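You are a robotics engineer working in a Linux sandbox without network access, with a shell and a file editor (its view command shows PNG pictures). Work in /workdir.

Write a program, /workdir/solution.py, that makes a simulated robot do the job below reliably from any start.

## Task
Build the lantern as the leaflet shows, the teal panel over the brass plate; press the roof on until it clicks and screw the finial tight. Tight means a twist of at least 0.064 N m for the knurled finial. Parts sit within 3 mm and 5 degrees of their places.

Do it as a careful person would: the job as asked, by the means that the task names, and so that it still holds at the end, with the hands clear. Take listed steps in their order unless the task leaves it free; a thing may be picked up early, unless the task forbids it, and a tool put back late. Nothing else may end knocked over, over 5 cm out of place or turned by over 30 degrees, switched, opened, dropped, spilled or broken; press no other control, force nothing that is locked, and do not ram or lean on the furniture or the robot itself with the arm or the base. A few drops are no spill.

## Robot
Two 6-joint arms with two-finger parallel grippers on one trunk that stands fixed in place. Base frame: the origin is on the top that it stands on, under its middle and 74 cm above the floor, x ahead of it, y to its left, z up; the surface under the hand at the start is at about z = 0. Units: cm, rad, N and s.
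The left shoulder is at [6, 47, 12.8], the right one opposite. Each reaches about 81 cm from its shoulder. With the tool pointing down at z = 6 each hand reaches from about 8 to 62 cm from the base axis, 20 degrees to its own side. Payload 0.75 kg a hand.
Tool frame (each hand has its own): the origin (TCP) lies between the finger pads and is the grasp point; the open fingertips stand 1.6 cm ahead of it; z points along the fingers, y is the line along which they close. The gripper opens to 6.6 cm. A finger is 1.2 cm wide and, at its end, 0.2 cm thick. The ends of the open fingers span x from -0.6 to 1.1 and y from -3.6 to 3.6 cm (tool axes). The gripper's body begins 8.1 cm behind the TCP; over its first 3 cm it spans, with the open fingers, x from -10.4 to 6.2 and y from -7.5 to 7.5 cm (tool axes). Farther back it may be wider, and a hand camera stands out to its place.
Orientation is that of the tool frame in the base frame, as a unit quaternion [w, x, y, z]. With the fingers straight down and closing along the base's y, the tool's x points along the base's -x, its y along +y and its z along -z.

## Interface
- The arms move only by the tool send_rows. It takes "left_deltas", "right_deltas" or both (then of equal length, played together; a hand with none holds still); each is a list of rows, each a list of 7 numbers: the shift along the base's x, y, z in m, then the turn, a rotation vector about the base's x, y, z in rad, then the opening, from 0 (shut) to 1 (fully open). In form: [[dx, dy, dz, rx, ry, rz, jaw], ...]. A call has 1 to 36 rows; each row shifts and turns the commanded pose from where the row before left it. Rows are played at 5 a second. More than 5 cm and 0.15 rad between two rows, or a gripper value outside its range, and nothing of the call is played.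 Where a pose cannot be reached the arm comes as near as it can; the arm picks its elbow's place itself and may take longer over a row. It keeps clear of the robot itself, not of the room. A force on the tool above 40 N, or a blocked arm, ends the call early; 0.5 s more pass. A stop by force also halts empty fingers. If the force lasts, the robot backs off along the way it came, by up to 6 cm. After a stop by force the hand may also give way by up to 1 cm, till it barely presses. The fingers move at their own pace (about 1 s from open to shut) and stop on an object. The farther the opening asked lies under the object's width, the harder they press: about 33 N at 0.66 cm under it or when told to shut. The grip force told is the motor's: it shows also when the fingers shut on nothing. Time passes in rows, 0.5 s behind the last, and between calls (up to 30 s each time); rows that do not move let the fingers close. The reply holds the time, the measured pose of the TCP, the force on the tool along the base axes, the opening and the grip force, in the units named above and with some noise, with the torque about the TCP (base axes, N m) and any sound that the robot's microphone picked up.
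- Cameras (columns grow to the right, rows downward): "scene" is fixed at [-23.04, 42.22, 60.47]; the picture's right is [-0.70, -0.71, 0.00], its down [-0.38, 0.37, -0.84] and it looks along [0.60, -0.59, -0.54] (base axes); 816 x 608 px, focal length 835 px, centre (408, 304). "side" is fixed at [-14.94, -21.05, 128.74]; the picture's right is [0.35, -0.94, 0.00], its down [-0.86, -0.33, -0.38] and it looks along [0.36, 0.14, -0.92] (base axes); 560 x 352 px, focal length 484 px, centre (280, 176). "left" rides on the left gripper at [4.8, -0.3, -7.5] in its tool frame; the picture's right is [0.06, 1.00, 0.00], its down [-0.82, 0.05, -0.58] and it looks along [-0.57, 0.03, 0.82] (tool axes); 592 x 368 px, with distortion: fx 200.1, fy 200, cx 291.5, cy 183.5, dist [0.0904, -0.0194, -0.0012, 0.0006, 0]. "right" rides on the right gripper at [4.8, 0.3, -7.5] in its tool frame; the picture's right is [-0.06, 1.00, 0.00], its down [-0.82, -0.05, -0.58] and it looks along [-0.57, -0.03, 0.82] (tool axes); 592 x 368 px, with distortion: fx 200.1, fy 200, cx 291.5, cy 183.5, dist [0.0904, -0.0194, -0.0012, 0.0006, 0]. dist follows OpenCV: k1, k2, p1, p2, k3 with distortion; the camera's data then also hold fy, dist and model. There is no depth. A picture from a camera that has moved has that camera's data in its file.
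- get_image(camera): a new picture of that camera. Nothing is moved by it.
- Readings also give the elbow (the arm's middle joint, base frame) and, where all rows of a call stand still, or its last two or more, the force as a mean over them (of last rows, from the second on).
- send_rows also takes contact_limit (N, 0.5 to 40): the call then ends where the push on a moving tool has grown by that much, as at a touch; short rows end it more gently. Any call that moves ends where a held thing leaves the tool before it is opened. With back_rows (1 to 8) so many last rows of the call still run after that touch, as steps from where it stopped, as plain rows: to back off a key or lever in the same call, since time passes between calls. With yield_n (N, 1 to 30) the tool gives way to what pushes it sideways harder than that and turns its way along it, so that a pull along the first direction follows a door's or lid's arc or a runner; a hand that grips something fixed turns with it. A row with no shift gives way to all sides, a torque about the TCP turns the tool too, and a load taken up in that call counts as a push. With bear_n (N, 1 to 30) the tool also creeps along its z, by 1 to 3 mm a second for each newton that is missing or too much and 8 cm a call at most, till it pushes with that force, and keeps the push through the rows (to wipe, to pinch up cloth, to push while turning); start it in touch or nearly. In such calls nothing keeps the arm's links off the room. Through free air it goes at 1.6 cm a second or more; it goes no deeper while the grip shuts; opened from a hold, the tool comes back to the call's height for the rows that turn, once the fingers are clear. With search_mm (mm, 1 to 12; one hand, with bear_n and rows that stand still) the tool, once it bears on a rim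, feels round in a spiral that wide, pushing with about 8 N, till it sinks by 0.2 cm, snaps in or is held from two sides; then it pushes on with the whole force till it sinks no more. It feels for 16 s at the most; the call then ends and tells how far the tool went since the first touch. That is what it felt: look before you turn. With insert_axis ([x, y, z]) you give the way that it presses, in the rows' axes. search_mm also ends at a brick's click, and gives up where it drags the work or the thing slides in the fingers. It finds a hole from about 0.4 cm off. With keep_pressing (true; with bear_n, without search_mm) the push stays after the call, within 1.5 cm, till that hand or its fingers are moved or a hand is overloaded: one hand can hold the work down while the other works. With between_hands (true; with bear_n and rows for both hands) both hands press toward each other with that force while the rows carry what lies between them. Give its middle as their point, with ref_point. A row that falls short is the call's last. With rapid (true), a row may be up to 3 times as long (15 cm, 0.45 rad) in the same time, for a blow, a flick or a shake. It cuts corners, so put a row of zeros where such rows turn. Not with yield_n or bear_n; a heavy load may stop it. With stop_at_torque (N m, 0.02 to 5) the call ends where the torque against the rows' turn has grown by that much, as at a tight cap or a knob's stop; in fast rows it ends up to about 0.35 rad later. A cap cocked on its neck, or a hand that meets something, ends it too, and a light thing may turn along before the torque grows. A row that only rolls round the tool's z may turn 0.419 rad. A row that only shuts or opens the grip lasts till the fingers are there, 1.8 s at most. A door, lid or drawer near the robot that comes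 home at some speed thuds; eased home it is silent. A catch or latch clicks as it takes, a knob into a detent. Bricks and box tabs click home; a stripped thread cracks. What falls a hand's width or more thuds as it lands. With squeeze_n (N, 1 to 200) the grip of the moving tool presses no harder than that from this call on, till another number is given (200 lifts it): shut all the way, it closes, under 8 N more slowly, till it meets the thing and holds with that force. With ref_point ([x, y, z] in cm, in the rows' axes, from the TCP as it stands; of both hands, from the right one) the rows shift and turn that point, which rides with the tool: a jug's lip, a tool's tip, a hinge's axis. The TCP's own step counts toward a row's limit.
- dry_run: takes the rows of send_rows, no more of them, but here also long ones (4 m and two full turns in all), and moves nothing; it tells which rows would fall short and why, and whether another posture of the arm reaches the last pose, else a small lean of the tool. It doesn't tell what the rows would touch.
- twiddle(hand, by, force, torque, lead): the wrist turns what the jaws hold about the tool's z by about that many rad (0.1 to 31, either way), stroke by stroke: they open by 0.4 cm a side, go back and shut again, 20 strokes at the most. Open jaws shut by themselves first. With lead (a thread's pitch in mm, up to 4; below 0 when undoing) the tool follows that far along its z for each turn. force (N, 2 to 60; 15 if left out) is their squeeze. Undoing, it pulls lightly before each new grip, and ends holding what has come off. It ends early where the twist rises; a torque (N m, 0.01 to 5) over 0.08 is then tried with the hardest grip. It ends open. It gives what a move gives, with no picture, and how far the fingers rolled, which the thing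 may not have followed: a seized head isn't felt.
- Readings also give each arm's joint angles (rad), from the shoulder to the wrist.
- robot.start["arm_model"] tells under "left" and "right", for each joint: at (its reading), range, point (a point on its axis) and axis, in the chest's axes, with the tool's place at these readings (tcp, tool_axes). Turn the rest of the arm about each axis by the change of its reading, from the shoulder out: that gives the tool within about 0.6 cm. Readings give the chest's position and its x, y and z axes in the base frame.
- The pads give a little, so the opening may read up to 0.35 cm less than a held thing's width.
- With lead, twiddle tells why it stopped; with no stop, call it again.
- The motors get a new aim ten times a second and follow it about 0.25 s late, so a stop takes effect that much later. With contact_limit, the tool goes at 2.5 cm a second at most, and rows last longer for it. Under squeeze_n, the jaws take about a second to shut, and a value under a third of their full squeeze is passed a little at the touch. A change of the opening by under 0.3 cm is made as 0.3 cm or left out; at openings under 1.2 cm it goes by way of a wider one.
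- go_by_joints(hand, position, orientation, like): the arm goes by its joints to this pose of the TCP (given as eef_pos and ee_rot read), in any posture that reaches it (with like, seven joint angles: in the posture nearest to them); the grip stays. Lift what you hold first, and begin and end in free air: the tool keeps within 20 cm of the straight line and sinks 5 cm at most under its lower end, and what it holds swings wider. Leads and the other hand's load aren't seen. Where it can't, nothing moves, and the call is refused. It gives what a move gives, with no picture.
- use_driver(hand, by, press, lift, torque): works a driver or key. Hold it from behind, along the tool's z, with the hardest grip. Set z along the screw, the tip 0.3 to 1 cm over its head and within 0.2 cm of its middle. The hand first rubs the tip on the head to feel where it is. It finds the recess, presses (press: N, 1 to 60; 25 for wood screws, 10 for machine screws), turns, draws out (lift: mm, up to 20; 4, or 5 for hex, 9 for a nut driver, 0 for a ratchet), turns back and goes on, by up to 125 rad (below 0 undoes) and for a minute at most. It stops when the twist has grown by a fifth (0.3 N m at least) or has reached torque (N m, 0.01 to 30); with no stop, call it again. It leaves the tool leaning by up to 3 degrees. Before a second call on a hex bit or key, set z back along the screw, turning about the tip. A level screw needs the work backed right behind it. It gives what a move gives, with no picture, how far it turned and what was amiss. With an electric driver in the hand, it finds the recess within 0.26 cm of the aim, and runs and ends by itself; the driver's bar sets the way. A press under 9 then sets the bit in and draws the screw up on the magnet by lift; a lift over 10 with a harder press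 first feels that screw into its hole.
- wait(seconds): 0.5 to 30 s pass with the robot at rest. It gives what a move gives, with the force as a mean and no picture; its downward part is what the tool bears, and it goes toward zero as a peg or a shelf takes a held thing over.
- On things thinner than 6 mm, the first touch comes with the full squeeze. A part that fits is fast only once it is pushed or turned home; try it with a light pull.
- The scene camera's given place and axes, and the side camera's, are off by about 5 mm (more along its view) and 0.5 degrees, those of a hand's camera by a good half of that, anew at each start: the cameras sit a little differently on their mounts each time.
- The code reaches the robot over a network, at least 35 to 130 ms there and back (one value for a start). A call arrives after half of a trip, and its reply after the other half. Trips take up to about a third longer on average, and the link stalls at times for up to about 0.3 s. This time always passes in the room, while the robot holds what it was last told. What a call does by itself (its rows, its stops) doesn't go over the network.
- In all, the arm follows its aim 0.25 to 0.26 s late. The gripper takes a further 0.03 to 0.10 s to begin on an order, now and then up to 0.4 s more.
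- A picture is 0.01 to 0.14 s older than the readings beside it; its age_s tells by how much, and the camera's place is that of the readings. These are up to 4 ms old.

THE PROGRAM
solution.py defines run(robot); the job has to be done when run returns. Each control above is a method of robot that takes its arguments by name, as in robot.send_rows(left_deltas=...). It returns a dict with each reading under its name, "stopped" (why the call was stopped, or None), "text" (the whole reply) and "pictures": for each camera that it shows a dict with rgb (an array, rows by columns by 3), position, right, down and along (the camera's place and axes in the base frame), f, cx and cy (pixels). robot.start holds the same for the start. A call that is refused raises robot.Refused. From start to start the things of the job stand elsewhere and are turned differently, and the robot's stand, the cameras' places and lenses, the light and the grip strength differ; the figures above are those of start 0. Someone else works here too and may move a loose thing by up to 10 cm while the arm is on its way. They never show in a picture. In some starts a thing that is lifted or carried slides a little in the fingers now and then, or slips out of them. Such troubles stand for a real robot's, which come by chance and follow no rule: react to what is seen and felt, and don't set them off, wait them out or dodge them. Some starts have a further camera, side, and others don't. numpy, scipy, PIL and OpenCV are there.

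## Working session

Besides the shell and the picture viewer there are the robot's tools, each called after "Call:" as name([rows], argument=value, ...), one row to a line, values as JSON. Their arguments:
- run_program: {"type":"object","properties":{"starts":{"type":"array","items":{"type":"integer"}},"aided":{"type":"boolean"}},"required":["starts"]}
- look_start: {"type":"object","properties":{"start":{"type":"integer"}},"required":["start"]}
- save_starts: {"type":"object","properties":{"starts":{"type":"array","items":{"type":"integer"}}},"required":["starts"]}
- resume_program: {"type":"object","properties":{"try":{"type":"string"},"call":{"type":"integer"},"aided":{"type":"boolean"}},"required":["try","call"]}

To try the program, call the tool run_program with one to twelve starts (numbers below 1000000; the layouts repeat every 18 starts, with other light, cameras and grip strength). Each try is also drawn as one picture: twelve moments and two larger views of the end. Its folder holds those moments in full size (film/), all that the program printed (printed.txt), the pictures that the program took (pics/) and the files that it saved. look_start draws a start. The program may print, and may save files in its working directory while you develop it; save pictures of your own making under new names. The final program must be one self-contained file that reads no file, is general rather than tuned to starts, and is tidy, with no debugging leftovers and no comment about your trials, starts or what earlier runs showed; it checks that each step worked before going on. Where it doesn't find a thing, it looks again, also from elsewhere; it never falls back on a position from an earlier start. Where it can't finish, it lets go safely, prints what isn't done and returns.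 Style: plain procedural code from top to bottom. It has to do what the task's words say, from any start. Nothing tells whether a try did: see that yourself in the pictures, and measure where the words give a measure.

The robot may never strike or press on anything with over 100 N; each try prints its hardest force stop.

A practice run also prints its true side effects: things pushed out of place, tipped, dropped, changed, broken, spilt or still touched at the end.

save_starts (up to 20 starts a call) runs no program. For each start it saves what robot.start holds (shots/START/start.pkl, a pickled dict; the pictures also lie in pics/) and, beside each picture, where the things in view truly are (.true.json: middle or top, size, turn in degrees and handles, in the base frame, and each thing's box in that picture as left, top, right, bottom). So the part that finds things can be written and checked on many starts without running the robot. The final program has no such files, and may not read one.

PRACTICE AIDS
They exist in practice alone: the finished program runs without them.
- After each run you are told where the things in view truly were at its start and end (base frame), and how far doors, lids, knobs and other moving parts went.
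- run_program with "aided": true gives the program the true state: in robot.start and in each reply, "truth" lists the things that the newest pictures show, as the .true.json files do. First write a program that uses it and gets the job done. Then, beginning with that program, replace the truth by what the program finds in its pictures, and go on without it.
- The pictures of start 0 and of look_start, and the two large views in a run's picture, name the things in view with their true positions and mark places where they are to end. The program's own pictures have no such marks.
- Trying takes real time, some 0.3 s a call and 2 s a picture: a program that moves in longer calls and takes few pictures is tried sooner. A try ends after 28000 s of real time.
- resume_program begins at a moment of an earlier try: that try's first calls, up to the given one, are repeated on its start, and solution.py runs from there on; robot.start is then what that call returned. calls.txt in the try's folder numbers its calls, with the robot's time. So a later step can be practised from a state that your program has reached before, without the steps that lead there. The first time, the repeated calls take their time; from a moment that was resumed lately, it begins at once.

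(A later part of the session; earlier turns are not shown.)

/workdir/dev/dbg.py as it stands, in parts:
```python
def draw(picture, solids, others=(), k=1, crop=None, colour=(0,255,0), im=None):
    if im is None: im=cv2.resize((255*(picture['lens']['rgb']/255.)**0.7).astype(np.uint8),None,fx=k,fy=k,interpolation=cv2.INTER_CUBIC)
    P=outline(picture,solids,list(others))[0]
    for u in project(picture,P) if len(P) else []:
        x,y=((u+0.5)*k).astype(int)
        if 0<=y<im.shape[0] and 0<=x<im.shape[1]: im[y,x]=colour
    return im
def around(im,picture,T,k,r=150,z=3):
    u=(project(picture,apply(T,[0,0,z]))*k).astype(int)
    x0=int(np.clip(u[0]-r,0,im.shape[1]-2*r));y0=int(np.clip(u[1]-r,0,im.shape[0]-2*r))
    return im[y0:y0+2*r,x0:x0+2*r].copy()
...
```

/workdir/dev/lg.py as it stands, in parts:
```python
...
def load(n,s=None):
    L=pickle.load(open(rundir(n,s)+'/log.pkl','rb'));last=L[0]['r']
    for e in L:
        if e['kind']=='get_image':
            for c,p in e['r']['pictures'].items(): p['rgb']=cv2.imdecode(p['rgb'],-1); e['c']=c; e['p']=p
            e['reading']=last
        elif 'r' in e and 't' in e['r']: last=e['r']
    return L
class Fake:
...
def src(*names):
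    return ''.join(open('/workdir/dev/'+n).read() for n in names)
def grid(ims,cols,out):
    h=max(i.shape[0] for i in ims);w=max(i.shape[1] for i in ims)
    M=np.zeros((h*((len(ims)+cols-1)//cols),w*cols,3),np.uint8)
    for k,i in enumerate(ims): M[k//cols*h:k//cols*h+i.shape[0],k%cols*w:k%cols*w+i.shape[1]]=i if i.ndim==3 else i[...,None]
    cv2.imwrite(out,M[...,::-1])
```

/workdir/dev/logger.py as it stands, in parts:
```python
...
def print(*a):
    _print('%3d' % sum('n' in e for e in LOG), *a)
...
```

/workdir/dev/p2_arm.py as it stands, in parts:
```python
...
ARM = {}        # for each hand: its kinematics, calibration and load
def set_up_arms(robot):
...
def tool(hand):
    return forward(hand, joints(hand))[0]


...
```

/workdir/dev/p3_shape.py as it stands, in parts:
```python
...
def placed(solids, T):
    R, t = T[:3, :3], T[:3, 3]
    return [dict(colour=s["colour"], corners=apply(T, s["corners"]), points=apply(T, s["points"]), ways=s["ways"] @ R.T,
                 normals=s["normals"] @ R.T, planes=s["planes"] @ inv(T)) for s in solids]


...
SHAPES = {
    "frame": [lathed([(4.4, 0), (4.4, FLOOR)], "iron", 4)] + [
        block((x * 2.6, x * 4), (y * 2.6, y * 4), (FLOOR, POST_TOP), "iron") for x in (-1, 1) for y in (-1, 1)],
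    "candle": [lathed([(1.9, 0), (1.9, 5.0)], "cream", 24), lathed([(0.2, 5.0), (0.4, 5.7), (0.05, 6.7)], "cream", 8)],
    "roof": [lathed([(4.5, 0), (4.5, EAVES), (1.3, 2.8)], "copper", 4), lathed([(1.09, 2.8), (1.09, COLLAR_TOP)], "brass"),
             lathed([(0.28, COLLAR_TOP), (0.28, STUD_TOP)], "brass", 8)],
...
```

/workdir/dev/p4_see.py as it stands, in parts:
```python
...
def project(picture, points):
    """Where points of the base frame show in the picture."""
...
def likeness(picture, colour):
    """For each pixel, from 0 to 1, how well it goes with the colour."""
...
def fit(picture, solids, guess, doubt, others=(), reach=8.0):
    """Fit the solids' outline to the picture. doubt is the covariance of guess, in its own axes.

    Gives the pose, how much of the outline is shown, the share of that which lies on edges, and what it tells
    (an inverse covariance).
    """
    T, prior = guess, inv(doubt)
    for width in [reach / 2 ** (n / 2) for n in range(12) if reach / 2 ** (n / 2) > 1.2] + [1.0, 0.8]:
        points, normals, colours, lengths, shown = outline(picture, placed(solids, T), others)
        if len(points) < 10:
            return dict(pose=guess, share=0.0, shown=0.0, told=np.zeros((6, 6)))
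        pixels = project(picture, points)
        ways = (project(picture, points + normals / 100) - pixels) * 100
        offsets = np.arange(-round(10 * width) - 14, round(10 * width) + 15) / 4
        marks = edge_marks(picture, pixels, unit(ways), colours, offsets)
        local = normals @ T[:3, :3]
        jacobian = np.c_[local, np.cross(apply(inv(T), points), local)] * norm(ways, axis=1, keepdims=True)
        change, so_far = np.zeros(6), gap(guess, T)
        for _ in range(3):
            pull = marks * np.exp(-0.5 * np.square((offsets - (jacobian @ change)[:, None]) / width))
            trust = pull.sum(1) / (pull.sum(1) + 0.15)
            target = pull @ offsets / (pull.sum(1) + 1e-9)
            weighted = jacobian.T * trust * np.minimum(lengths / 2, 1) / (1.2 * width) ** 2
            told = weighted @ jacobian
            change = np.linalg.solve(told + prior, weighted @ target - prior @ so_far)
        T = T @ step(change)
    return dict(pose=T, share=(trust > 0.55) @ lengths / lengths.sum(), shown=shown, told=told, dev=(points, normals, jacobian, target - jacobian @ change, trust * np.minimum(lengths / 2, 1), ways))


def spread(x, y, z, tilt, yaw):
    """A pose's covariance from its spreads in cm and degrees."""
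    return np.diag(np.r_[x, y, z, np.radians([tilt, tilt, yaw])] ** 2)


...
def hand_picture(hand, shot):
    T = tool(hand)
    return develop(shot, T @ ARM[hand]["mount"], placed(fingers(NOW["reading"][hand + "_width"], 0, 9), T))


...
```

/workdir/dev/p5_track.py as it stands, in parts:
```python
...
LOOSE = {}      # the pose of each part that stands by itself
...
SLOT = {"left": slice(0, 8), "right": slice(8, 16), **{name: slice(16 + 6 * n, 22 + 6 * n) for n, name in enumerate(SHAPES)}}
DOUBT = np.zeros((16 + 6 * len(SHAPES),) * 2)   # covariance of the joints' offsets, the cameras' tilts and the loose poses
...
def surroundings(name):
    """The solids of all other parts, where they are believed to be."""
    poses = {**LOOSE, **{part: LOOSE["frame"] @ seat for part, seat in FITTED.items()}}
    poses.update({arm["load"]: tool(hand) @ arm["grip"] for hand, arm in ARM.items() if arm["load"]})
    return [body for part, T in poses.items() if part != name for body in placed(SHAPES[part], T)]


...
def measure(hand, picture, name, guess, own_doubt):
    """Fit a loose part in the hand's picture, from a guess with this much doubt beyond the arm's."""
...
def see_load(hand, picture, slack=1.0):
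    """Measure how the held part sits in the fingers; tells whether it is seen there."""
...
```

```bash
cd /workdir && cat dev/p6_handle.py dev/p7_job.py dev/logger.py dev/lg.py dev/dbg.py
```

```text
# ---------------------------------------------------------------- finding, taking and carrying

SIDE = {"left": 1, "right": -1}
LOOKOUTS = [(20, 22), (33, 22), (20, 32), (33, 32), (20, 12), (33, 12), (20, 2), (30, 2), (20, 42), (33, 42)]
WORK_PLACE = np.array([16.5, 0.0])


def raised(T, height):
    return shift(z=height) @ T


def heading(T):
    """The yaw of a tool pose that points down."""
    return yaw_of(T @ turn(y=180))


def other(hand):
    return "left" if hand == "right" else "right"


def travel(hand, goal):
    """Go to goal over everything that stands on the table."""
    arm, here = ARM[hand], tool(hand)
    hanging = apply(arm["grip"], SHAPES[arm["load"]][0]["corners"])[:, 2].max() if arm["load"] else 0
    clear = max([POST_TOP] + [body["corners"][:, 2].max() for body in surroundings(arm["load"])]) + max(TIP, hanging) + 1.2
    over = [raised(T, clear - T[2, 3]) for T in (here, goal) if T[2, 3] < clear - 0.3]
    if move(hand, *(over if norm((goal - here)[:2, 3]) > 1.5 else []), goal, pace=4.0):
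        raise Trouble(f"the {hand} arm was stopped on its way")


def park(hand):
    if SIDE[hand] * tool(hand)[1, 3] < 24:
        travel(hand, pointing_down(24, 30 * SIDE[hand], 24, -45 * SIDE[hand]))


def best_reached(hand, goals, headroom, yaw=0.0):
    """Of the goals that the hand reaches, also from above, the one whose heading is nearest to yaw; else None."""
    goals = sorted(goals, key=lambda T: abs(wrap(heading(T) - yaw)))
    return next((T for T in goals if all(posture(hand, raised(T, up)) is not None for up in (0, headroom))), None)


def look_around(hand, name):
    """Look for a part from one lookout after another, the nearest to where it was last seen first."""
    views = [pointing_down(x, y * SIDE[hand], 24, -90 * SIDE[hand]) for x, y in LOOKOUTS]
    if name in LOOSE:
        last = LOOSE.pop(name) if name != "frame" else LOOSE[name]
        views.sort(key=lambda T: norm((T - last)[:2, 3]))
    park(other(hand))
    for view in views:
        if posture(hand, view) is not None:
            travel(hand, view)
            picture = take_picture(hand)
            for part in PANELS if name in PANELS else ():
                if part != name and part not in LOOSE and part not in FITTED:
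                    spot(hand, picture, part)
            if spot(hand, picture, name) is not None:
                return True
    return False


def find(name, hand):
    """Find a part, with this hand first. Gives the hand that is nearer to it."""
    if not (look_around(hand, name) or look_around(other(hand), name)):
        raise Trouble(f"the {name} isn't to be found")
    return nearer_hand(name)


def nearer_hand(name):
    return "left" if LOOSE[name][1, 3] > 0 else "right"


def grasps(name):
    """Tool poses, in the part's own frame, by which it can be held; the opening to come with, and its width."""
    pads = shift(x=-PAD)
    if name == "frame":
        return [upright(3.3 * x, 3.3 * y, 0) @ pointing_down(0, 0, 8.6, yaw) @ pads
                for x in (-1, 1) for y in (-1, 1) for yaw in (0, 90, 180, 270)], 3.2, 1.4
    if name in PANELS:
        return [pointing_down(0, 0, PANEL_HEIGHT - 0.1, yaw) @ pads for yaw in (0, 180)], 2.4, 0.3
    if name == "roof":
        return [pointing_down(0, 0, 3.0 + TIP, yaw) @ pads for yaw in (0, 90, 180, 270)], 4.4, 2.2
    straight = [turn(z=yaw - yaw_of(LOOSE[name])) for yaw in (0, 45, -45)]
    if name == "candle":
        return [T @ pointing_down(0, 0, 4.5) @ pads for T in straight], 6.0, 3.8
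    return [T @ pointing_down(0, 0, 0.3 + TIP) for T in straight], 4.4, 2.2


def choose_grasp(hand, name):
    """The best grasp of the part for this hand, in the part's frame, or None."""
    T, choices = LOOSE[name], grasps(name)[0]
    if name == "frame":
        shoulder = ARM[hand]["points"][0]
        nearest = min(norm(apply(T, G[:3, 3]) - shoulder) for G in choices)
        choices = [G for G in choices if norm(apply(T, G[:3, 3]) - shoulder) < nearest + 1]
    goal = best_reached(hand, [T @ G for G in choices], 4, -90 * SIDE[hand] if name in PANELS else 0)
    return None if goal is None else inv(T) @ goal


def holding(hand):
    """Whether the fingers are as far apart as the held part is wide."""
    return abs(NOW["reading"][hand + "_width"] + 0.1 - grasps(ARM[hand]["load"])[2]) < 0.17


def line_up(hand, name, grasp):
    """Bring the open hand over the grasp by sight. Gives the part's pose as the hand sees it, or None if it has gone."""
    height = {"frame": 3.8, "finial": 3.6, "candle": 4.4, "roof": 3.0}.get(name, 3.0)
    travel(hand, raised(LOOSE[name] @ grasp @ shift(y=3.5 if name in PANELS else 0), height + 1))
    for turns in range(5):
        picture = take_picture(hand)
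        seen = follow(hand, picture, name, 0.55 if name in PANELS and turns else 0.7)
        if seen is None:
            spot(hand, picture, name)
            return None
        error = world_gap(tool(hand), raised(seen @ grasp, height))
        if turns and norm(error[:2]) < 0.15 and abs(error[2]) < 0.5 and norm(error[3:]) < 0.03:
            return seen
        move(hand, raised(seen @ grasp, height))
    return seen


def take(name, hand):
    """Find a part and grip it where it stands. Gives the hand that holds it."""
    for attempt in range(6):
        if name not in LOOSE or attempt % 2:
            find(name, hand)
        hand = nearer_hand(name)
        grasp = choose_grasp(hand, name)
        if grasp is None:
            raise Trouble(f"the {name} is out of reach")
        park(other(hand))
        ARM[hand]["opening"] = grasps(name)[1]
        seen = line_up(hand, name, grasp)
        if seen is None:
            continue
        note(what='lined', name=name, err=world_gap(tool(hand), seen @ grasp))
        settle(hand, seen @ grasp, within=0.1, tries=2, pace=1.5)
        off = gap(tool(hand) @ PINCH, seen @ grasp @ PINCH)
        print(name, 'grasp off', off[:3].round(2), np.degrees(off[3:]).round(1))
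        if norm(off[:3]) < 0.5:
            set_opening(hand, 0)
            off *= [1, 0, 1, 0, 1, name == "roof"]
            ARM[hand].update(load=name, grip=PINCH @ step(off) @ inv(PINCH) @ inv(grasp))
            print('  width', NOW["reading"][hand + "_width"])
            if holding(hand):
                return hand
        let_go(hand, grasps(name)[1])
    raise Trouble(f"the {name} can't be gripped")


def let_go(hand, opening, rise=4.5):
    """Open the fingers and draw them up."""
    set_opening(hand, opening)
    ARM[hand]["load"] = None
    move(hand, raised(tool(hand), rise), pace=1.5)


# ---------------------------------------------------------------- the leaflet's steps

def set_frame():
    """Stand the frame where both hands reach it, with a corner toward the robot."""
    for _ in range(4):
        hand = take("frame", "right")
        start = tool(hand) @ ARM[hand]["grip"]
        goal = upright(*WORK_PLACE, 0, yaw_of(start) + wrap(45 - yaw_of(start), 90))
        down = goal @ inv(ARM[hand]["grip"])
        move(hand, raised(tool(hand), 2.2), pace=1.0)
        move(hand, raised(down, 2.2), pace=2.0)
        kept = holding(hand)
        settle(hand, down, within=0.15, tries=2, pace=0.8)
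        let_go(hand, 3.2)
        note_place("frame", goal)
        travel(hand, pointing_down(WORK_PLACE[0] + 1, SIDE[hand] * 7, 13, -90 * SIDE[hand]))
        if see(hand, take_picture(hand), "frame") is None:
            find("frame", hand)
        print('frame at', LOOSE["frame"][:3, 3].round(2), yaw_of(LOOSE["frame"]).round(1), kept)
        if norm(LOOSE["frame"][:2, 3] - WORK_PLACE) < 2 and abs(wrap(yaw_of(LOOSE["frame"]) - 45, 90)) < 15:
            return hand
    raise Trouble("the frame can't be set down within reach")


def plate_scores(picture, frame):
    """For each side of the base that faces the camera: how much yellower and brighter its middle is than its ends."""
    scores = {}
    for side in range(4):
        T = frame @ turn(z=90 * side) @ shift(0, -4.5, FLOOR / 2)
        middle, ends = (apply(T, [(x, 0, z) for x in xs for z in (-0.1, 0.1)]) for xs in ((-1, -0.5, 0, 0.5, 1), (-3, -2.4, 2.4, 3)))
        pixels = project(picture, np.vstack([middle, ends]))
        if apply(inv(T), picture["pose"][:3, 3])[1] < -3 and sample(picture["clear"], pixels).min() > 0.99:
            yellow = -sample(picture["tones"], pixels)[:, 1]
            scores[side] = np.median(yellow[:len(middle)]) - np.median(yellow[len(middle):])
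    return scores


def find_plate(hand):
    """Look at the frame's base from the sides. Gives the turn from the frame's -y side to the one with the brass plate."""
    for hand, away in [(h, away) for away in (7, 11) for h in (hand, other(hand))]:
        park(other(hand))
        x, y = LOOSE["frame"][:2, 3]
        travel(hand, pointing_down(x + 1, y + SIDE[hand] * away, 13, -90 * SIDE[hand]))
        picture = take_picture(hand)
        seen = see(hand, picture, "frame")
        scores = {} if seen is None else plate_scores(picture, seen)
        print('plate', hand, {k: round(float(v), 2) for k, v in scores.items()})
        if scores and max(scores.values()) > 0.2:
            return turn(z=90 * max(scores, key=scores.get))
    raise Trouble("the brass plate isn't to be seen")


def hover(hand, seat, height, within, looks=6):
    """Bring the held part over its seat on the frame by sight. Gives the tool's pose with the part seated."""
    for turns in range(looks):
        picture = take_picture(hand)
        held = see_load(hand, picture, 1.0 if turns == 0 else 0.5)
        frame = follow(hand, picture, "frame")
        if frame is None:
            raise Trouble("frame lost")
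        goal = frame @ seat @ inv(ARM[hand]["grip"])
        error = gap(raised(frame @ seat, height), tool(hand) @ ARM[hand]["grip"])
        print('  hover', held, error[:3].round(2), np.degrees(error[3:]).round(1), 'grip', ARM[hand]["grip"][:3, 3].round(2))
        if norm(error[:2]) < within and abs(error[2]) < 0.2 and norm(error[3:]) < 0.015:
            break
        move(hand, raised(goal, height), pace=1.5)
    return goal


def fit_candle():
    hand = take("candle", "right")
    del LOOSE["candle"]
    frame, grip = LOOSE["frame"], ARM[hand]["grip"]
    own = yaw_of(tool(hand) @ grip) - heading(tool(hand))
    seats = [upright(0, 0, FLOOR, yaw + own) for yaw in (0, 90, 180, 270)]
    goal = best_reached(hand, [frame @ seat @ inv(grip) for seat in seats], 10, 20)
    seat = inv(frame) @ goal @ grip
    travel(hand, raised(goal, 9.5))
    hover(hand, seat, 9.0, 0.25)
    goal = hover(hand, seat, 1.0, 0.05)
    for i in range(2):
        move(hand, goal, pace=0.4)
        print('  down', world_gap(goal, tool(hand))[:3].round(2), NOW["reading"][hand + "_contact_force"])
        hover(hand, seat, 0, 9, 0 + 1) if False else take_picture(hand)
    FITTED["candle"] = seat
    let_go(hand, 5.0, 8)
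    take_picture(hand)


def fit_panel(name, side):
    hand = take(name, "left")
    del LOOSE[name]
    move(hand, raised(tool(hand), 2.5), pace=0.8)
    frame, grip = LOOSE["frame"], ARM[hand]["grip"]
    seats = [side @ upright(0, -GROOVE, FLOOR, yaw) for yaw in (0, 180)]
    goal = best_reached(hand, [frame @ seat @ inv(grip) for seat in seats], 9)
    seat = inv(frame) @ goal @ grip
    rise = POST_TOP - FLOOR
    travel(hand, raised(goal, rise + 1.5))
    goal = hover(hand, seat, rise + 0.5, 0.04)
    move(hand, raised(goal, rise - 1.0), pace=0.4)
    left = world_gap(raised(goal, rise - 1.0), tool(hand))
    print('  entry', left[:3].round(2), NOW["reading"][hand + "_contact_force"])
    take_picture(hand)
    if left[2] > 0.7:
        raise Trouble('stuck')
    for i in range(2):
        move(hand, goal, pace=0.8)
        print('  down', world_gap(goal, tool(hand))[:3].round(2), NOW["reading"][hand + "_contact_force"])
    take_picture(hand)
    FITTED[name] = seat
    let_go(hand, 1.8)
    take_picture(hand)


def run(robot):
    set_up_arms(robot)
    start_tracking()
    for hand in ARM:
        see(hand, hand_picture(hand, robot.start["pictures"][hand]), "frame")
    front = find_plate(set_frame())
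    fit_candle()
    for n, name in enumerate(PANELS):
        fit_panel(name, front @ turn(z=90 * n))


# ---- practice logger (not part of the final program)
import pickle as _pk, time as _tm, traceback as _tb, copy as _cp
LOG = []
def note(**k):
    LOG.append(dict(kind='note', **k))
def _state():
    return _cp.deepcopy(dict(ARM=ARM, LOOSE=LOOSE, FITTED=FITTED, DOUBT=DOUBT))
class _Logged:
    def __init__(s, r):
        s._r = r; s.start = r.start; s.Refused = r.Refused; s.n = 0
        LOG.append(dict(kind='start', r=r.start))
    def __getattr__(s, name):
        def call(**k):
            st = _state()
            r = getattr(s._r, name)(**k); s.n += 1
            rr = dict(r)
            if name == 'get_image':
                rr['pictures'] = {c: {**p, 'rgb': cv2.imencode('.png', p['rgb'])[1]} for c, p in r['pictures'].items()}
            LOG.append(dict(kind=name, args=k, r=rr, n=s.n, state=st, where=[f.name for f in _tb.extract_stack()[:-1]][-6:]))
            if r.get('stopped'): print('   [call %d %s stopped: %s]' % (s.n, name, r['stopped']))
            for l in r['text'].split('\n'):
                if name != 'get_image' and not l.startswith(('left', 'right', 't:', 'chest')): print('   [call %d: %s]' % (s.n, l))
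            return r
        return call
_print = print
def print(*a):
    _print('%3d' % sum('n' in e for e in LOG), *a)
_run = run
def run(robot):
    t0 = _tm.time()
    np.set_printoptions(precision=2, suppress=True, linewidth=200)
    try:
        _run(_Logged(robot))
    except Exception:
        _tb.print_exc(file=__import__('sys').stdout)
    finally:
        print('real %.0f s, cpu %.0f s' % (_tm.time() - t0, _tm.process_time()))
        _pk.dump(LOG, open('log.pkl', 'wb'))
# helpers to load practice logs
import pickle,glob,sys,types,numpy as np,cv2
np.set_printoptions(precision=2,suppress=True,linewidth=220)
def rundir(n,s=None):
    if n<0: return sorted(glob.glob('/workdir/runs/*'))[n]
    return sorted(glob.glob('/workdir/runs/%03d_start%s'%(n,'*' if s is None else s)))[0]
def load(n,s=None):
    L=pickle.load(open(rundir(n,s)+'/log.pkl','rb'));last=L[0]['r']
    for e in L:
        if e['kind']=='get_image':
            for c,p in e['r']['pictures'].items(): p['rgb']=cv2.imdecode(p['rgb'],-1); e['c']=c; e['p']=p
            e['reading']=last
        elif 'r' in e and 't' in e['r']: last=e['r']
    return L
class Fake:
    def __init__(s,start): s.start=start
def src(*names):
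    return ''.join(open('/workdir/dev/'+n).read() for n in names)
def grid(ims,cols,out):
    h=max(i.shape[0] for i in ims);w=max(i.shape[1] for i in ims)
    M=np.zeros((h*((len(ims)+cols-1)//cols),w*cols,3),np.uint8)
    for k,i in enumerate(ims): M[k//cols*h:k//cols*h+i.shape[0],k%cols*w:k%cols*w+i.shape[1]]=i if i.ndim==3 else i[...,None]
    cv2.imwrite(out,M[...,::-1])
def draw(picture, solids, others=(), k=1, crop=None, colour=(0,255,0), im=None):
    if im is None: im=cv2.resize((255*(picture['lens']['rgb']/255.)**0.7).astype(np.uint8),None,fx=k,fy=k,interpolation=cv2.INTER_CUBIC)
    P=outline(picture,solids,list(others))[0]
    for u in project(picture,P) if len(P) else []:
        x,y=((u+0.5)*k).astype(int)
        if 0<=y<im.shape[0] and 0<=x<im.shape[1]: im[y,x]=colour
    return im
def around(im,picture,T,k,r=150,z=3):
    u=(project(picture,apply(T,[0,0,z]))*k).astype(int)
    x0=int(np.clip(u[0]-r,0,im.shape[1]-2*r));y0=int(np.clip(u[1]-r,0,im.shape[0]-2*r))
    return im[y0:y0+2*r,x0:x0+2*r].copy()
def label(im,t):
    cv2.putText(im,t,(2,12),0,0.42,(255,0,0),1); return im
KEY=dict(frame='lantern frame',candle='battery candle',roof='lantern roof',finial='knurled finial',**{n:n+' lantern panel' for n in PANELS})
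def truths(r):
    out={}
    for t in r.get('truth',[]):
        for n,k in KEY.items():
            if t['name']==k: out[n]=upright(*t['centre'][:2],t['foot_top_z'][0],t['yaw'])
    return out
```

```bash
cd /workdir && cat runs/010_start7/printed.txt; cat runs/010_start1/printed.txt; ls runs/010_start7/pics; cat tmp/mont.py
```

```text
  7 frame grasp off [-0.18  0.02 -0.01] [ 0.1 -0.3 -0.2]
  8   width 1.37
 18 frame at [16.08  0.67 -0.01] 44.3 True
 20 plate left {}
 23 plate right {0: 0.0, 3: 0.2}
 26 plate left {}
 29 plate right {0: 0.01, 3: 0.26}
 38 candle grasp off [-0.08  0.06 -0.02] [ 0.1 -0.   0.2]
 39   width 3.65
 41   hover True [-0.09  0.02 -0.15] [-0.3  0.5 -0.3] grip [ 0.25 -0.    4.45]
 42   hover True [-0.1   0.01  7.84] [-0.3  0.5 -0.3] grip [ 0.25 -0.    4.44]
 44   hover True [-0.04  0.05 -0.06] [ 0.2 -0.2  0.1] grip [ 0.23 -0.01  4.46]
 46   hover True [-0.15 -0.12  0.01] [-0.2  0.2 -0.2] grip [ 0.23 -0.01  4.47]
 48   hover True [-0.   -0.02 -0.02] [-0.1  0.1 -0.2] grip [ 0.24 -0.01  4.47]
 49   down [0.01 0.16 0.63] [0.7, 5.0, 9.6]
 51   down [0.04 0.13 0.56] [0.6, 1.0, 12.8]
 66 teal grasp off [-0.16  0.15  0.06] [-0.2  0.1 -0.1]
 67   width 0.19
Traceback (most recent call last):
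  File "solution.py", line 905, in run
    _run(_Logged(robot))
    ~~~~^^^^^^^^^^^^^^^^
  File "solution.py", line 870, in run
    fit_panel(name, front @ turn(z=90 * n))
    ~~~~~~~~~^^^^^^^^^^^^^^^^^^^^^^^^^^^^^^
  File "solution.py", line 846, in fit_panel
    goal = hover(hand, seat, rise + 0.5, 0.04)
  File "solution.py", line 806, in hover
    raise Trouble("frame lost")
<run_path>.Trouble: frame lost
 70 real 57 s, cpu 8 s
  7 frame grasp off [-0.12  0.01 -0.01] [-0.3 -0.3 -0.2]
  8   width 1.36
 17 frame at [16.53  0.04  0.01] 44.9 True
 19 plate right {}
 22 plate left {1: -0.0, 2: -0.01}
 25 plate right {}
 28 plate left {1: 0.01, 2: -0.01}
Traceback (most recent call last):
  File "solution.py", line 905, in run
    _run(_Logged(robot))
    ~~~~^^^^^^^^^^^^^^^^
  File "solution.py", line 867, in run
    front = find_plate(set_frame())
  File "solution.py", line 796, in find_plate
    raise Trouble("the brass plate isn't to be seen")
<run_path>.Trouble: the brass plate isn't to be seen
 28 real 29 s, cpu 6 s
000_left.json
000_left.png
000_right.json
000_right.png
000_scene.json
000_scene.png
000_side.json
000_side.png
004_left.json
004_left.png
006_left.json
006_left.png
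020_left.json
020_left.png
022_left.json
022_left.png
024_left.json
024_left.png
028_right.json
028_right.png
032_left.json
032_left.png
036_right.json
036_right.png
039_right.json
039_right.png
041_right.json
041_right.png
044_right.json
044_right.png
046_right.json
046_right.png
051_right.json
051_right.png
052_right.json
052_right.png
054_right.json
054_right.png
056_right.json
056_right.png
059_right.json
059_right.png
061_right.json
061_right.png
063_right.json
063_right.png
067_right.json
067_right.png
071_left.json
071_left.png
073_left.json
073_left.png
075_left.json
075_left.png
078_left.json
078_left.png
086_left.json
086_left.png
import sys
from PIL import Image, ImageDraw
# usage: mont.py out cols scale files... (file may have :x0,y0,x1,y1 crop and :r for rot180)
o,cols,k=sys.argv[1],int(sys.argv[2]),float(sys.argv[3])
ims=[]
for f in sys.argv[4:]:
    p=f.split(':')
    im=Image.open(p[0]).convert('RGB')
    for q in p[1:]:
        if q=='r': im=im.rotate(180)
        elif q=='g': im=im.point(lambda v:int(255*(v/255)**0.6))
        else: im=im.crop(tuple(map(int,q.split(','))))
    im=im.resize((int(im.width*k),int(im.height*k)),Image.BICUBIC)
    ImageDraw.Draw(im).text((3,3),p[0].split('/')[-1],fill=(255,0,0))
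    ims.append(im)
w=max(i.width for i in ims);h=max(i.height for i in ims)
M=Image.new('RGB',(w*cols,h*((len(ims)+cols-1)//cols)))
for i,im in enumerate(ims): M.paste(im,((i%cols)*w,(i//cols)*h))
M.save(o)
```

View /workdir/runs/010_start7/film.png

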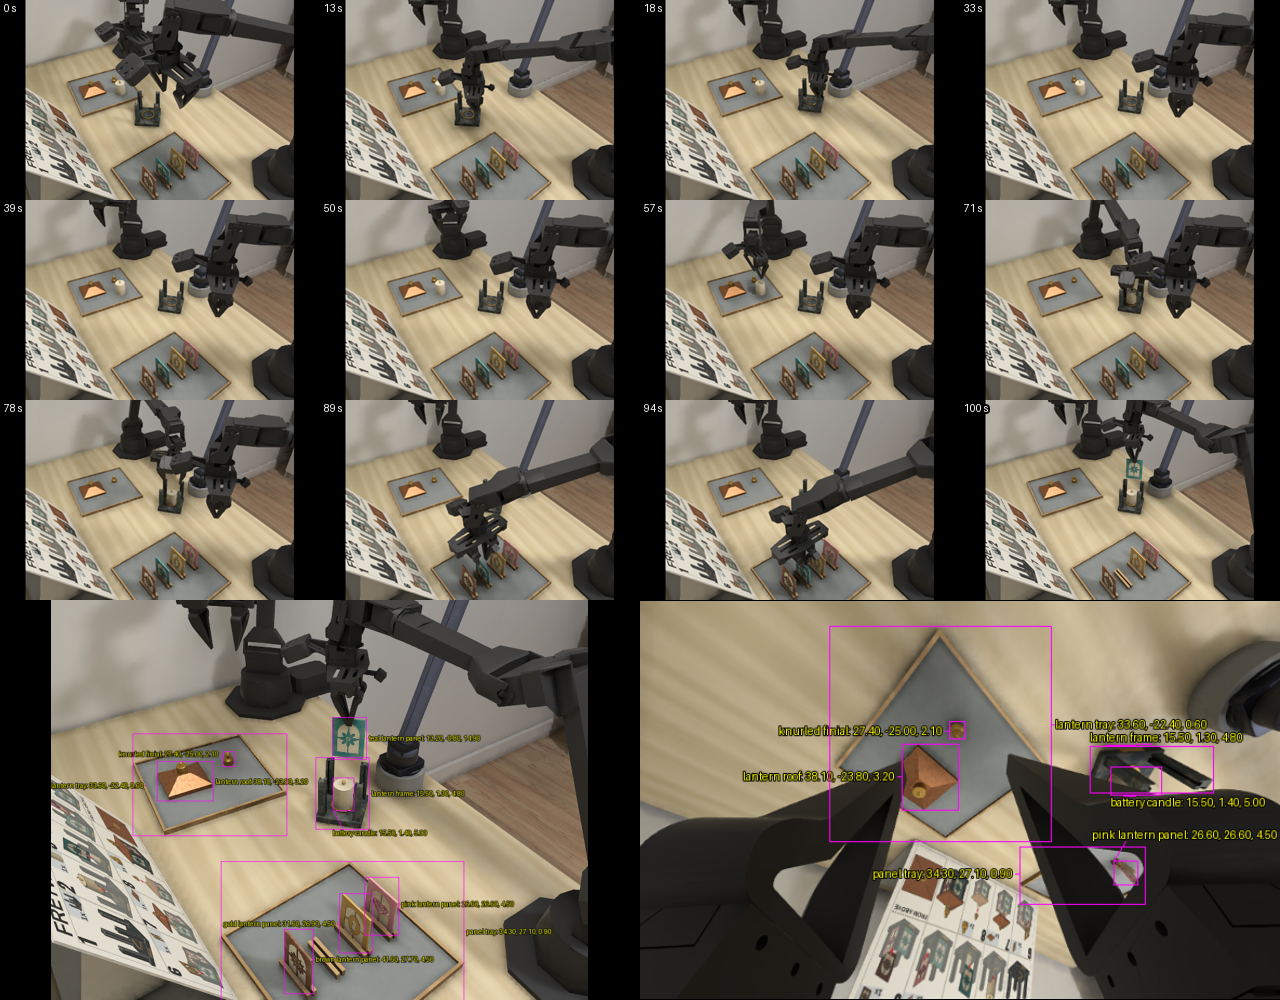

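```bash
cd /workdir && P=runs/010_start7/pics; python tmp/mont.py tmp/a.png 3 1.0 $P/022_left.png:g $P/028_right.png:g $P/036_right.png:g $P/052_right.png:g $P/059_right.png:g $P/061_right.png:g $P/063_right.png:g $P/067_right.png:g $P/086_left.png:g
```

```text
(no output)
```

View /workdir/tmp/a.png

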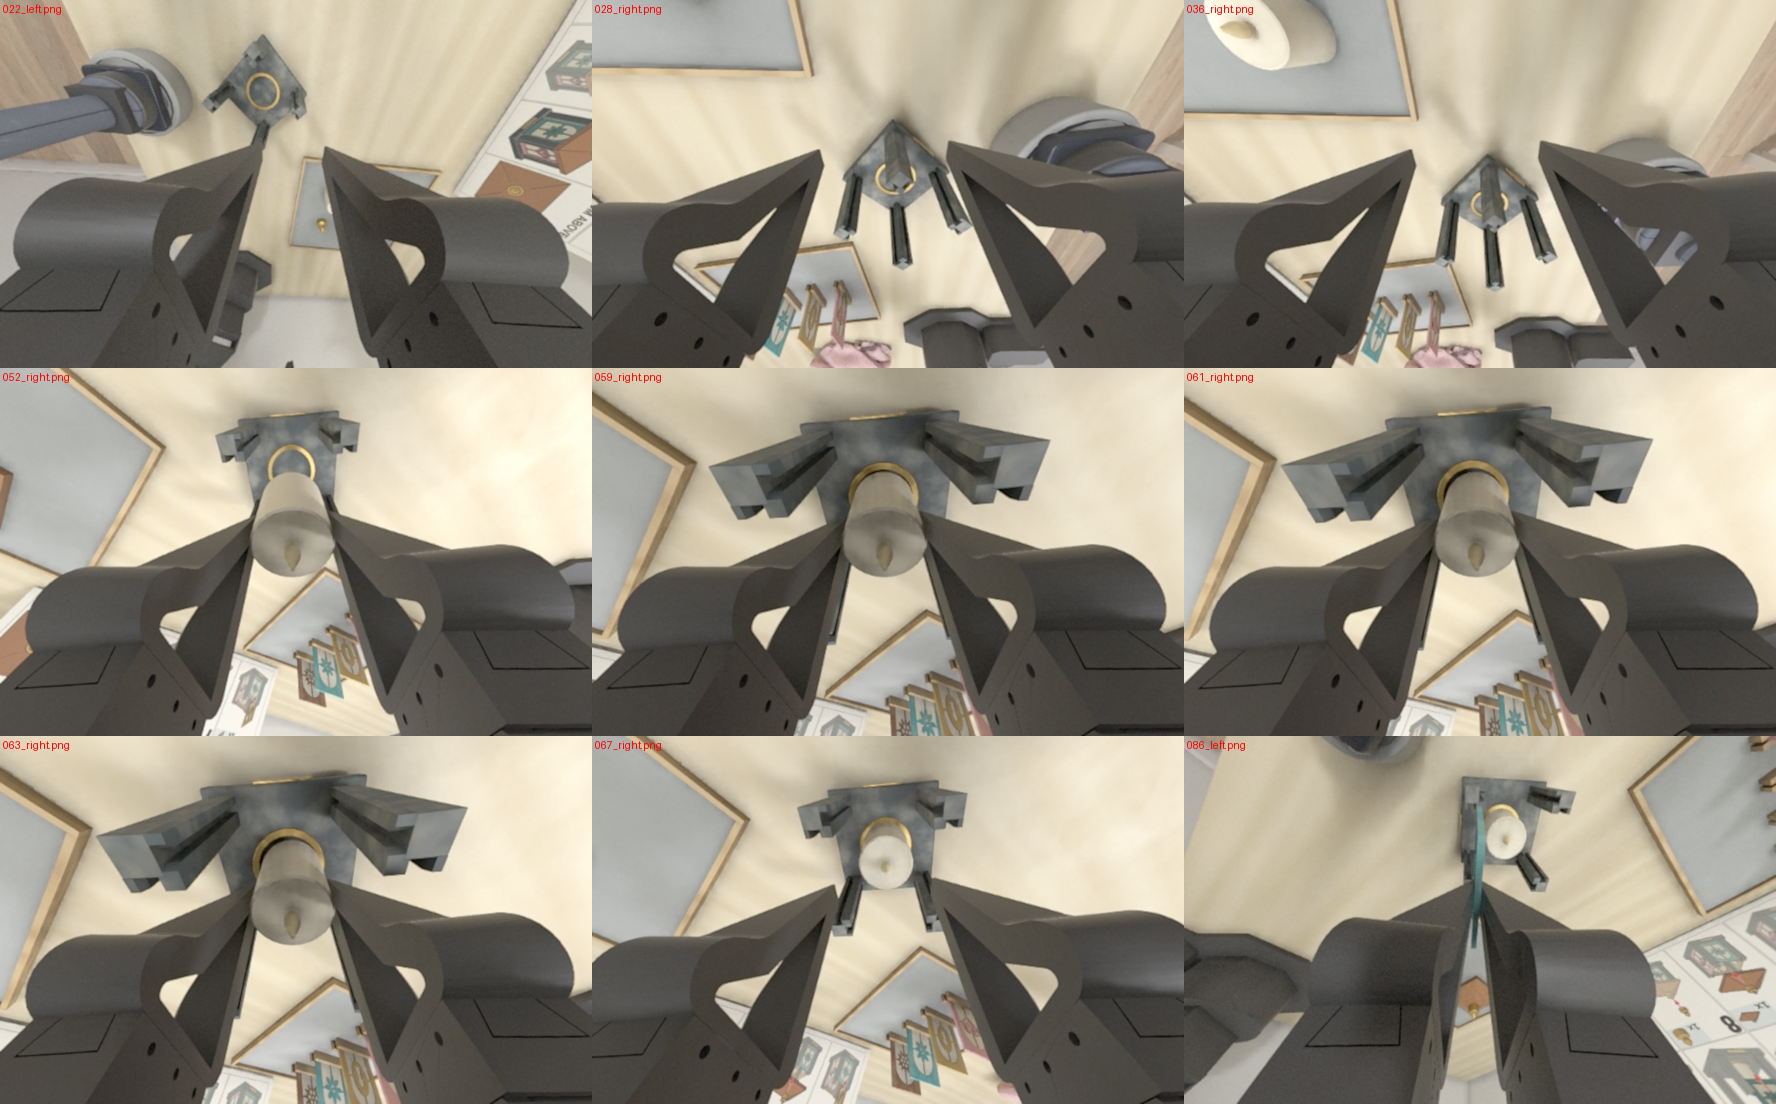

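```bash
cd /workdir && cat > tmp/g1.py <<'E'
import sys; sys.path.insert(0,'dev')
from lg import *
exec(src('p1_geo.py','p2_arm.py','p3_shape.py','p4_see.py','p5_track.py','dbg.py'))
L=load(10,7)
set_up_arms(Fake(L[0]['r']))
for e in L:
    if 'n' not in e: continue
    r=e['r']
    if e['kind']=='get_image':
        h=e['c'];rd=e['reading']
        T=[(t['name'][:14],t['centre'],t['foot_top_z'],t['yaw']) for t in r.get('truth',[]) if t['name'] in('lantern frame','battery candle')]
        print(e['n'],e['where'][-3:],h,rd[h+'_eef_pos'],T)
E
python tmp/g1.py; cat runs/010_start7/calls.txt | sed -n 1,100p | cut -c1-150 | head -40
```

```text
3 ['take', 'line_up', 'take_picture'] left [26.49, 7.04, 12.12] [('lantern frame', [26.7, 2.6, 4.8], [0.0, 9.6], -37.0), ('battery candle', [28.6, -16.1, 3.9], [0.6, 7.3], -94.0)]
5 ['take', 'line_up', 'take_picture'] left [26.91, 6.35, 11.95] [('lantern frame', [26.7, 2.6, 4.8], [0.0, 9.6], -37.0), ('battery candle', [28.6, -16.1, 3.9], [0.6, 7.3], -94.0)]
16 ['run', 'set_frame', 'take_picture'] left [17.57, 7.15, 12.8] [('lantern frame', [15.5, 1.3, 4.8], [0.0, 9.6], -46.0), ('battery candle', [28.6, -16.1, 3.9], [0.6, 7.3], -94.0)]
18 ['find', 'look_around', 'take_picture'] left [19.79, 1.74, 23.91] [('lantern frame', [15.5, 1.3, 4.8], [0.0, 9.6], -46.0), ('battery candle', [28.6, -16.1, 3.9], [0.6, 7.3], -94.0)]
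20 ['run', 'find_plate', 'take_picture'] left [17.21, 8.06, 12.17] [('lantern frame', [15.5, 1.3, 4.8], [0.0, 9.6], -46.0), ('battery candle', [28.6, -16.1, 3.9], [0.6, 7.3], -94.0)]
23 ['run', 'find_plate', 'take_picture'] right [16.25, -6.62, 13.14] [('lantern frame', [15.5, 1.3, 4.8], [0.0, 9.6], -46.0), ('battery candle', [28.6, -16.1, 3.9], [0.6, 7.3], -94.0)]
26 ['run', 'find_plate', 'take_picture'] left [17.26, 12.41, 12.18] [('lantern frame', [15.5, 1.3, 4.8], [0.0, 9.6], -46.0), ('battery candle', [28.6, -16.1, 3.9], [0.6, 7.3], -94.0)]
29 ['run', 'find_plate', 'take_picture'] right [16.17, -10.48, 13.02] [('lantern frame', [15.5, 1.3, 4.8], [0.0, 9.6], -46.0), ('battery candle', [28.6, -16.1, 3.9], [0.6, 7.3], -94.0)]
31 ['find', 'look_around', 'take_picture'] right [19.08, -21.54, 24.21] [('lantern frame', [15.5, 1.3, 4.8], [0.0, 9.6], -46.0), ('battery candle', [28.6, -16.1, 3.9], [0.6, 7.3], -94.0)]
33 ['find', 'look_around', 'take_picture'] right [32.17, -21.52, 24.11] [('lantern frame', [15.5, 1.3, 4.8], [0.0, 9.6], -46.0), ('battery candle', [28.6, -16.1, 3.9], [0.6, 7.3], -94.0)]
35 ['take', 'line_up', 'take_picture'] right [28.75, -16.93, 10.99] [('lantern frame', [15.5, 1.3, 4.8], [0.0, 9.6], -46.0), ('battery candle', [28.6, -16.1, 3.9], [0.6, 7.3], -94.0)]
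37 ['take', 'line_up', 'take_picture'] right [28.68, -16.39, 9.76] [('lantern frame', [15.5, 1.3, 4.8], [0.0, 9.6], -46.0), ('battery candle', [28.6, -16.1, 3.9], [0.6, 7.3], -94.0)]
41 ['fit_candle', 'hover', 'take_picture'] right [15.7, 0.86, 15.17] [('lantern frame', [15.5, 1.3, 4.8], [0.0, 9.6], -46.0), ('battery candle', [15.5, 1.4, 13.5], [10.1, 16.8], -50.0)]
42 ['fit_candle', 'hover', 'take_picture'] right [15.7, 0.86, 15.17] [('lantern frame', [15.5, 1.3, 4.8], [0.0, 9.6], -46.0), ('battery candle', [15.5, 1.4, 13.5], [10.1, 16.9], -50.0)]
44 ['fit_candle', 'hover', 'take_picture'] right [15.72, 0.96, 7.35] [('lantern frame', [15.5, 1.3, 4.8], [0.0, 9.6], -46.0), ('battery candle', [15.5, 1.4, 5.6], [2.3, 9.0], -49.0)]
46 ['fit_candle', 'hover', 'take_picture'] right [15.74, 0.81, 7.42] [('lantern frame', [15.5, 1.3, 4.8], [0.0, 9.6], -46.0), ('battery candle', [15.5, 1.2, 5.7], [2.3, 9.1], -49.0)]
48 ['fit_candle', 'hover', 'take_picture'] right [15.8, 0.96, 7.38] [('lantern frame', [15.5, 1.3, 4.8], [0.0, 9.6], -46.0), ('battery candle', [15.6, 1.4, 5.7], [2.3, 9.0], -49.0)]
50 ['run', 'fit_candle', 'take_picture'] right [15.81, 1.13, 7.03] [('lantern frame', [15.5, 1.3, 4.8], [0.0, 9.6], -46.0), ('battery candle', [15.6, 1.6, 5.3], [1.9, 8.7], -49.0)]
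52 ['run', 'fit_candle', 'take_picture'] right [15.79, 1.13, 7.02] [('lantern frame', [15.5, 1.3, 4.8], [0.0, 9.6], -46.0), ('battery candle', [15.6, 1.6, 5.3], [1.9, 8.7], -49.0)]
55 ['run', 'fit_candle', 'take_picture'] right [15.8, 0.93, 13.11] [('lantern frame', [15.5, 1.3, 4.8], [0.0, 9.6], -46.0), ('battery candle', [15.5, 1.4, 5.0], [1.6, 8.3], -50.0)]
58 ['find', 'look_around', 'take_picture'] left [20.96, 22.29, 23.36] [('lantern frame', [15.5, 1.3, 4.8], [0.0, 9.6], -46.0), ('battery candle', [15.5, 1.4, 5.0], [1.6, 8.3], -50.0)]
60 ['take', 'line_up', 'take_picture'] left [40.62, 27.2, 11.73] [('lantern frame', [15.5, 1.3, 4.8], [0.0, 9.6], -46.0), ('battery candle', [15.5, 1.4, 5.0], [1.6, 8.3], -50.0)]
62 ['take', 'line_up', 'take_picture'] left [37.81, 26.92, 10.74] [('lantern frame', [15.5, 1.3, 4.8], [0.0, 9.6], -46.0), ('battery candle', [15.5, 1.4, 5.0], [1.6, 8.3], -50.0)]
64 ['take', 'line_up', 'take_picture'] left [37.53, 26.87, 10.97] [('lantern frame', [15.5, 1.3, 4.8], [0.0, 9.6], -46.0), ('battery candle', [15.5, 1.4, 5.0], [1.6, 8.3], -50.0)]
70 ['fit_panel', 'hover', 'take_picture'] left [13.66, -2.12, 18.63] [('lantern frame', [15.5, 1.3, 4.8], [0.0, 9.6], -46.0), ('battery candle', [15.5, 1.4, 5.0], [1.6, 8.3], -50.0)]
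1 4.2 s send_rows
2 6.6 s send_rows
3 6.8 s get_image
4 8.1 s send_rows
5 8.2 s get_image
6 10.0 s send_rows
7 11.2 s send_rows
8 12.7 s send_rows
9 14.3 s send_rows
10 16.6 s send_rows
11 18.4 s send_rows
12 19.6 s send_rows
13 20.9 s send_rows
14 22.5 s send_rows
15 25.2 s send_rows
16 25.3 s get_image
17 27.4 s send_rows
18 27.5 s get_image
19 29.8 s send_rows
20 29.9 s get_image
21 33.0 s send_rows
22 35.7 s send_rows
23 35.8 s get_image
24 38.5 s send_rows
25 41.2 s send_rows
26 41.3 s get_image
27 44.4 s send_rows
28 47.2 s send_rows
29 47.5 s get_image
30 50.0 s send_rows
31 50.2 s get_image
32 52.2 s send_rows
33 52.3 s get_image
34 57.0 s send_rows
35 57.1 s get_image
36 58.4 s send_rows
37 58.5 s get_image
38 60.3 s send_rows
39 61.7 s send_rows
40 65.0 s send_rows
```

```bash
cd /workdir && cat >> dev/lg.py <<'E'
def restore(G,e):
    """put the program's state as it was before the call of entry e"""
    import copy
    st=copy.deepcopy(e['state'])
    for k in ('ARM','LOOSE','FITTED'): G[k].clear(); G[k].update(st[k])
    G['DOUBT'][:]=st['DOUBT']
    G['NOW']['reading']=e['reading']
def entry(L,n): return next(e for e in L if e.get('n')==n)
E
cat > tmp/g2.py <<'E'
import sys; sys.path.insert(0,'dev')
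from lg import *
exec(src('p1_geo.py','p2_arm.py','p3_shape.py','p4_see.py','p5_track.py','dbg.py'))
L=load(10,7)
set_up_arms(Fake(L[0]['r']))
ims=[]
for n in (16,20,70):
    e=entry(L,n); restore(globals(),e); h=e['c']
    pic=hand_picture(h,e['p'])
    if ARM[h]['load']: print('load',see_load(h,pic),ARM[h]['grip'][:3,3])
    f=measure(h,pic,'frame',LOOSE['frame'],DOUBT[SLOT['frame'],SLOT['frame']]+spread(.25,.25,0,0,1.5))
    print(n,f['share'],f['shown'],f['pose'][:3,3],LOOSE['frame'][:3,3],np.sqrt(np.diag(f['doubt'])))
    im=draw(pic,placed(SHAPES['frame'],LOOSE['frame']),surroundings('frame'),3,colour=(255,0,0))
    im=draw(pic,placed(SHAPES['frame'],f['pose']),surroundings('frame'),3,im=im)
    if ARM[h]['load']: draw(pic,placed(SHAPES[ARM[h]['load']],tool(h)@ARM[h]['grip']),[],3,im=im,colour=(0,0,255))
    ims.append(around(im,pic,f['pose'],3,260))
grid(ims,3,'tmp/a.png')
E
python tmp/g2.py
```

```text
16 0.6655933471138001 0.5538847117794486 [16.09  0.35 -0.09] [16.5  0.   0. ] [1.55 1.55 0.09 0.01 0.01 0.18]
20 0.5930022483247344 0.5174129353233831 [16.12  0.24 -0.08] [16.08  0.67 -0.01] [0.46 0.44 0.09 0.   0.   0.03]
load True [0.4  0.08 7.91]
70 0.7464794445445975 0.8929577464788733 [15.73  0.85 -0.05] [15.76  1.    0.01] [0.31 0.31 0.09 0.   0.   0.03]
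```

View /workdir/tmp/a.png

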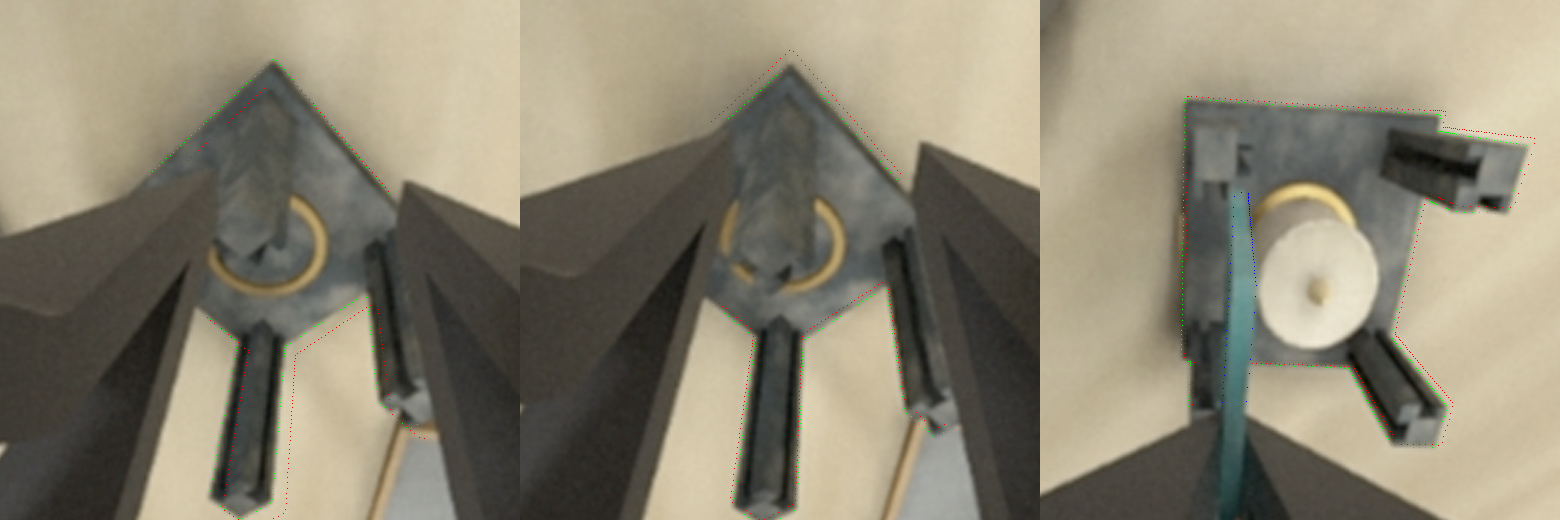

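```bash
cd /workdir && cat >> dev/dbg.py <<'E'
def showfit(pic,f,k=3,like=None):
    im=cv2.resize((255*(pic['lens']['rgb']/255.)**0.7).astype(np.uint8) if like is None else np.repeat((255*likeness(pic,like)).astype(np.uint8)[...,None],3,2),None,fx=k,fy=k,interpolation=cv2.INTER_CUBIC)
    if 'dev' in f:
        for u,t in zip(project(pic,f['dev'][0]),f['dev'][6]):
            cv2.circle(im,tuple(((u+0.5)*k).astype(int).tolist()),1,(0,255,0) if t>0.55 else (255,0,0),-1)
    return im
E
sed -i 's/trust \* np.minimum(lengths \/ 2, 1), ways))/trust * np.minimum(lengths \/ 2, 1), ways, trust))/' dev/p4_see.py
cat > tmp/g2.py <<'E'
import sys; sys.path.insert(0,'dev')
from lg import *
exec(src('p1_geo.py','p2_arm.py','p3_shape.py','p4_see.py','p5_track.py','dbg.py'))
L=load(10,7)
set_up_arms(Fake(L[0]['r']))
ims=[];im2=[]
for n in (20,48,70):
    e=entry(L,n); restore(globals(),e); h=e['c']
    pic=hand_picture(h,e['p'])
    if ARM[h]['load']: print('load',see_load(h,pic),ARM[h]['grip'][:3,3])
    f=measure(h,pic,'frame',LOOSE['frame'],DOUBT[SLOT['frame'],SLOT['frame']]+spread(.25,.25,0,0,1.5))
    print(n,f['share'],f['shown'],f['pose'][:3,3],LOOSE['frame'][:3,3],np.sqrt(np.diag(f['doubt'])))
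    k=2 if n==48 else 3
    ims.append(around(showfit(pic,f,k),pic,f['pose'],k,260 if k==3 else 360)[:520]);im2.append(around(showfit(pic,f,k,'iron'),pic,f['pose'],k,260 if k==3 else 360)[:520])
grid([np.hstack(ims),np.hstack(im2)],1,'tmp/a.png')
E
python tmp/g2.py
```

```text
20 0.5930022483247344 0.5174129353233831 [16.12  0.24 -0.08] [16.08  0.67 -0.01] [0.46 0.44 0.09 0.   0.   0.03]
load True [ 0.24 -0.01  4.47]
48 0.9006440932790838 0.5757575757575758 [15.85  1.01  0.09] [15.86  0.97  0.01] [0.31 0.34 0.07 0.   0.   0.03]
load True [0.4  0.08 7.91]
70 0.7464794445445975 0.8929577464788733 [15.73  0.85 -0.05] [15.76  1.    0.01] [0.31 0.31 0.09 0.   0.   0.03]
```

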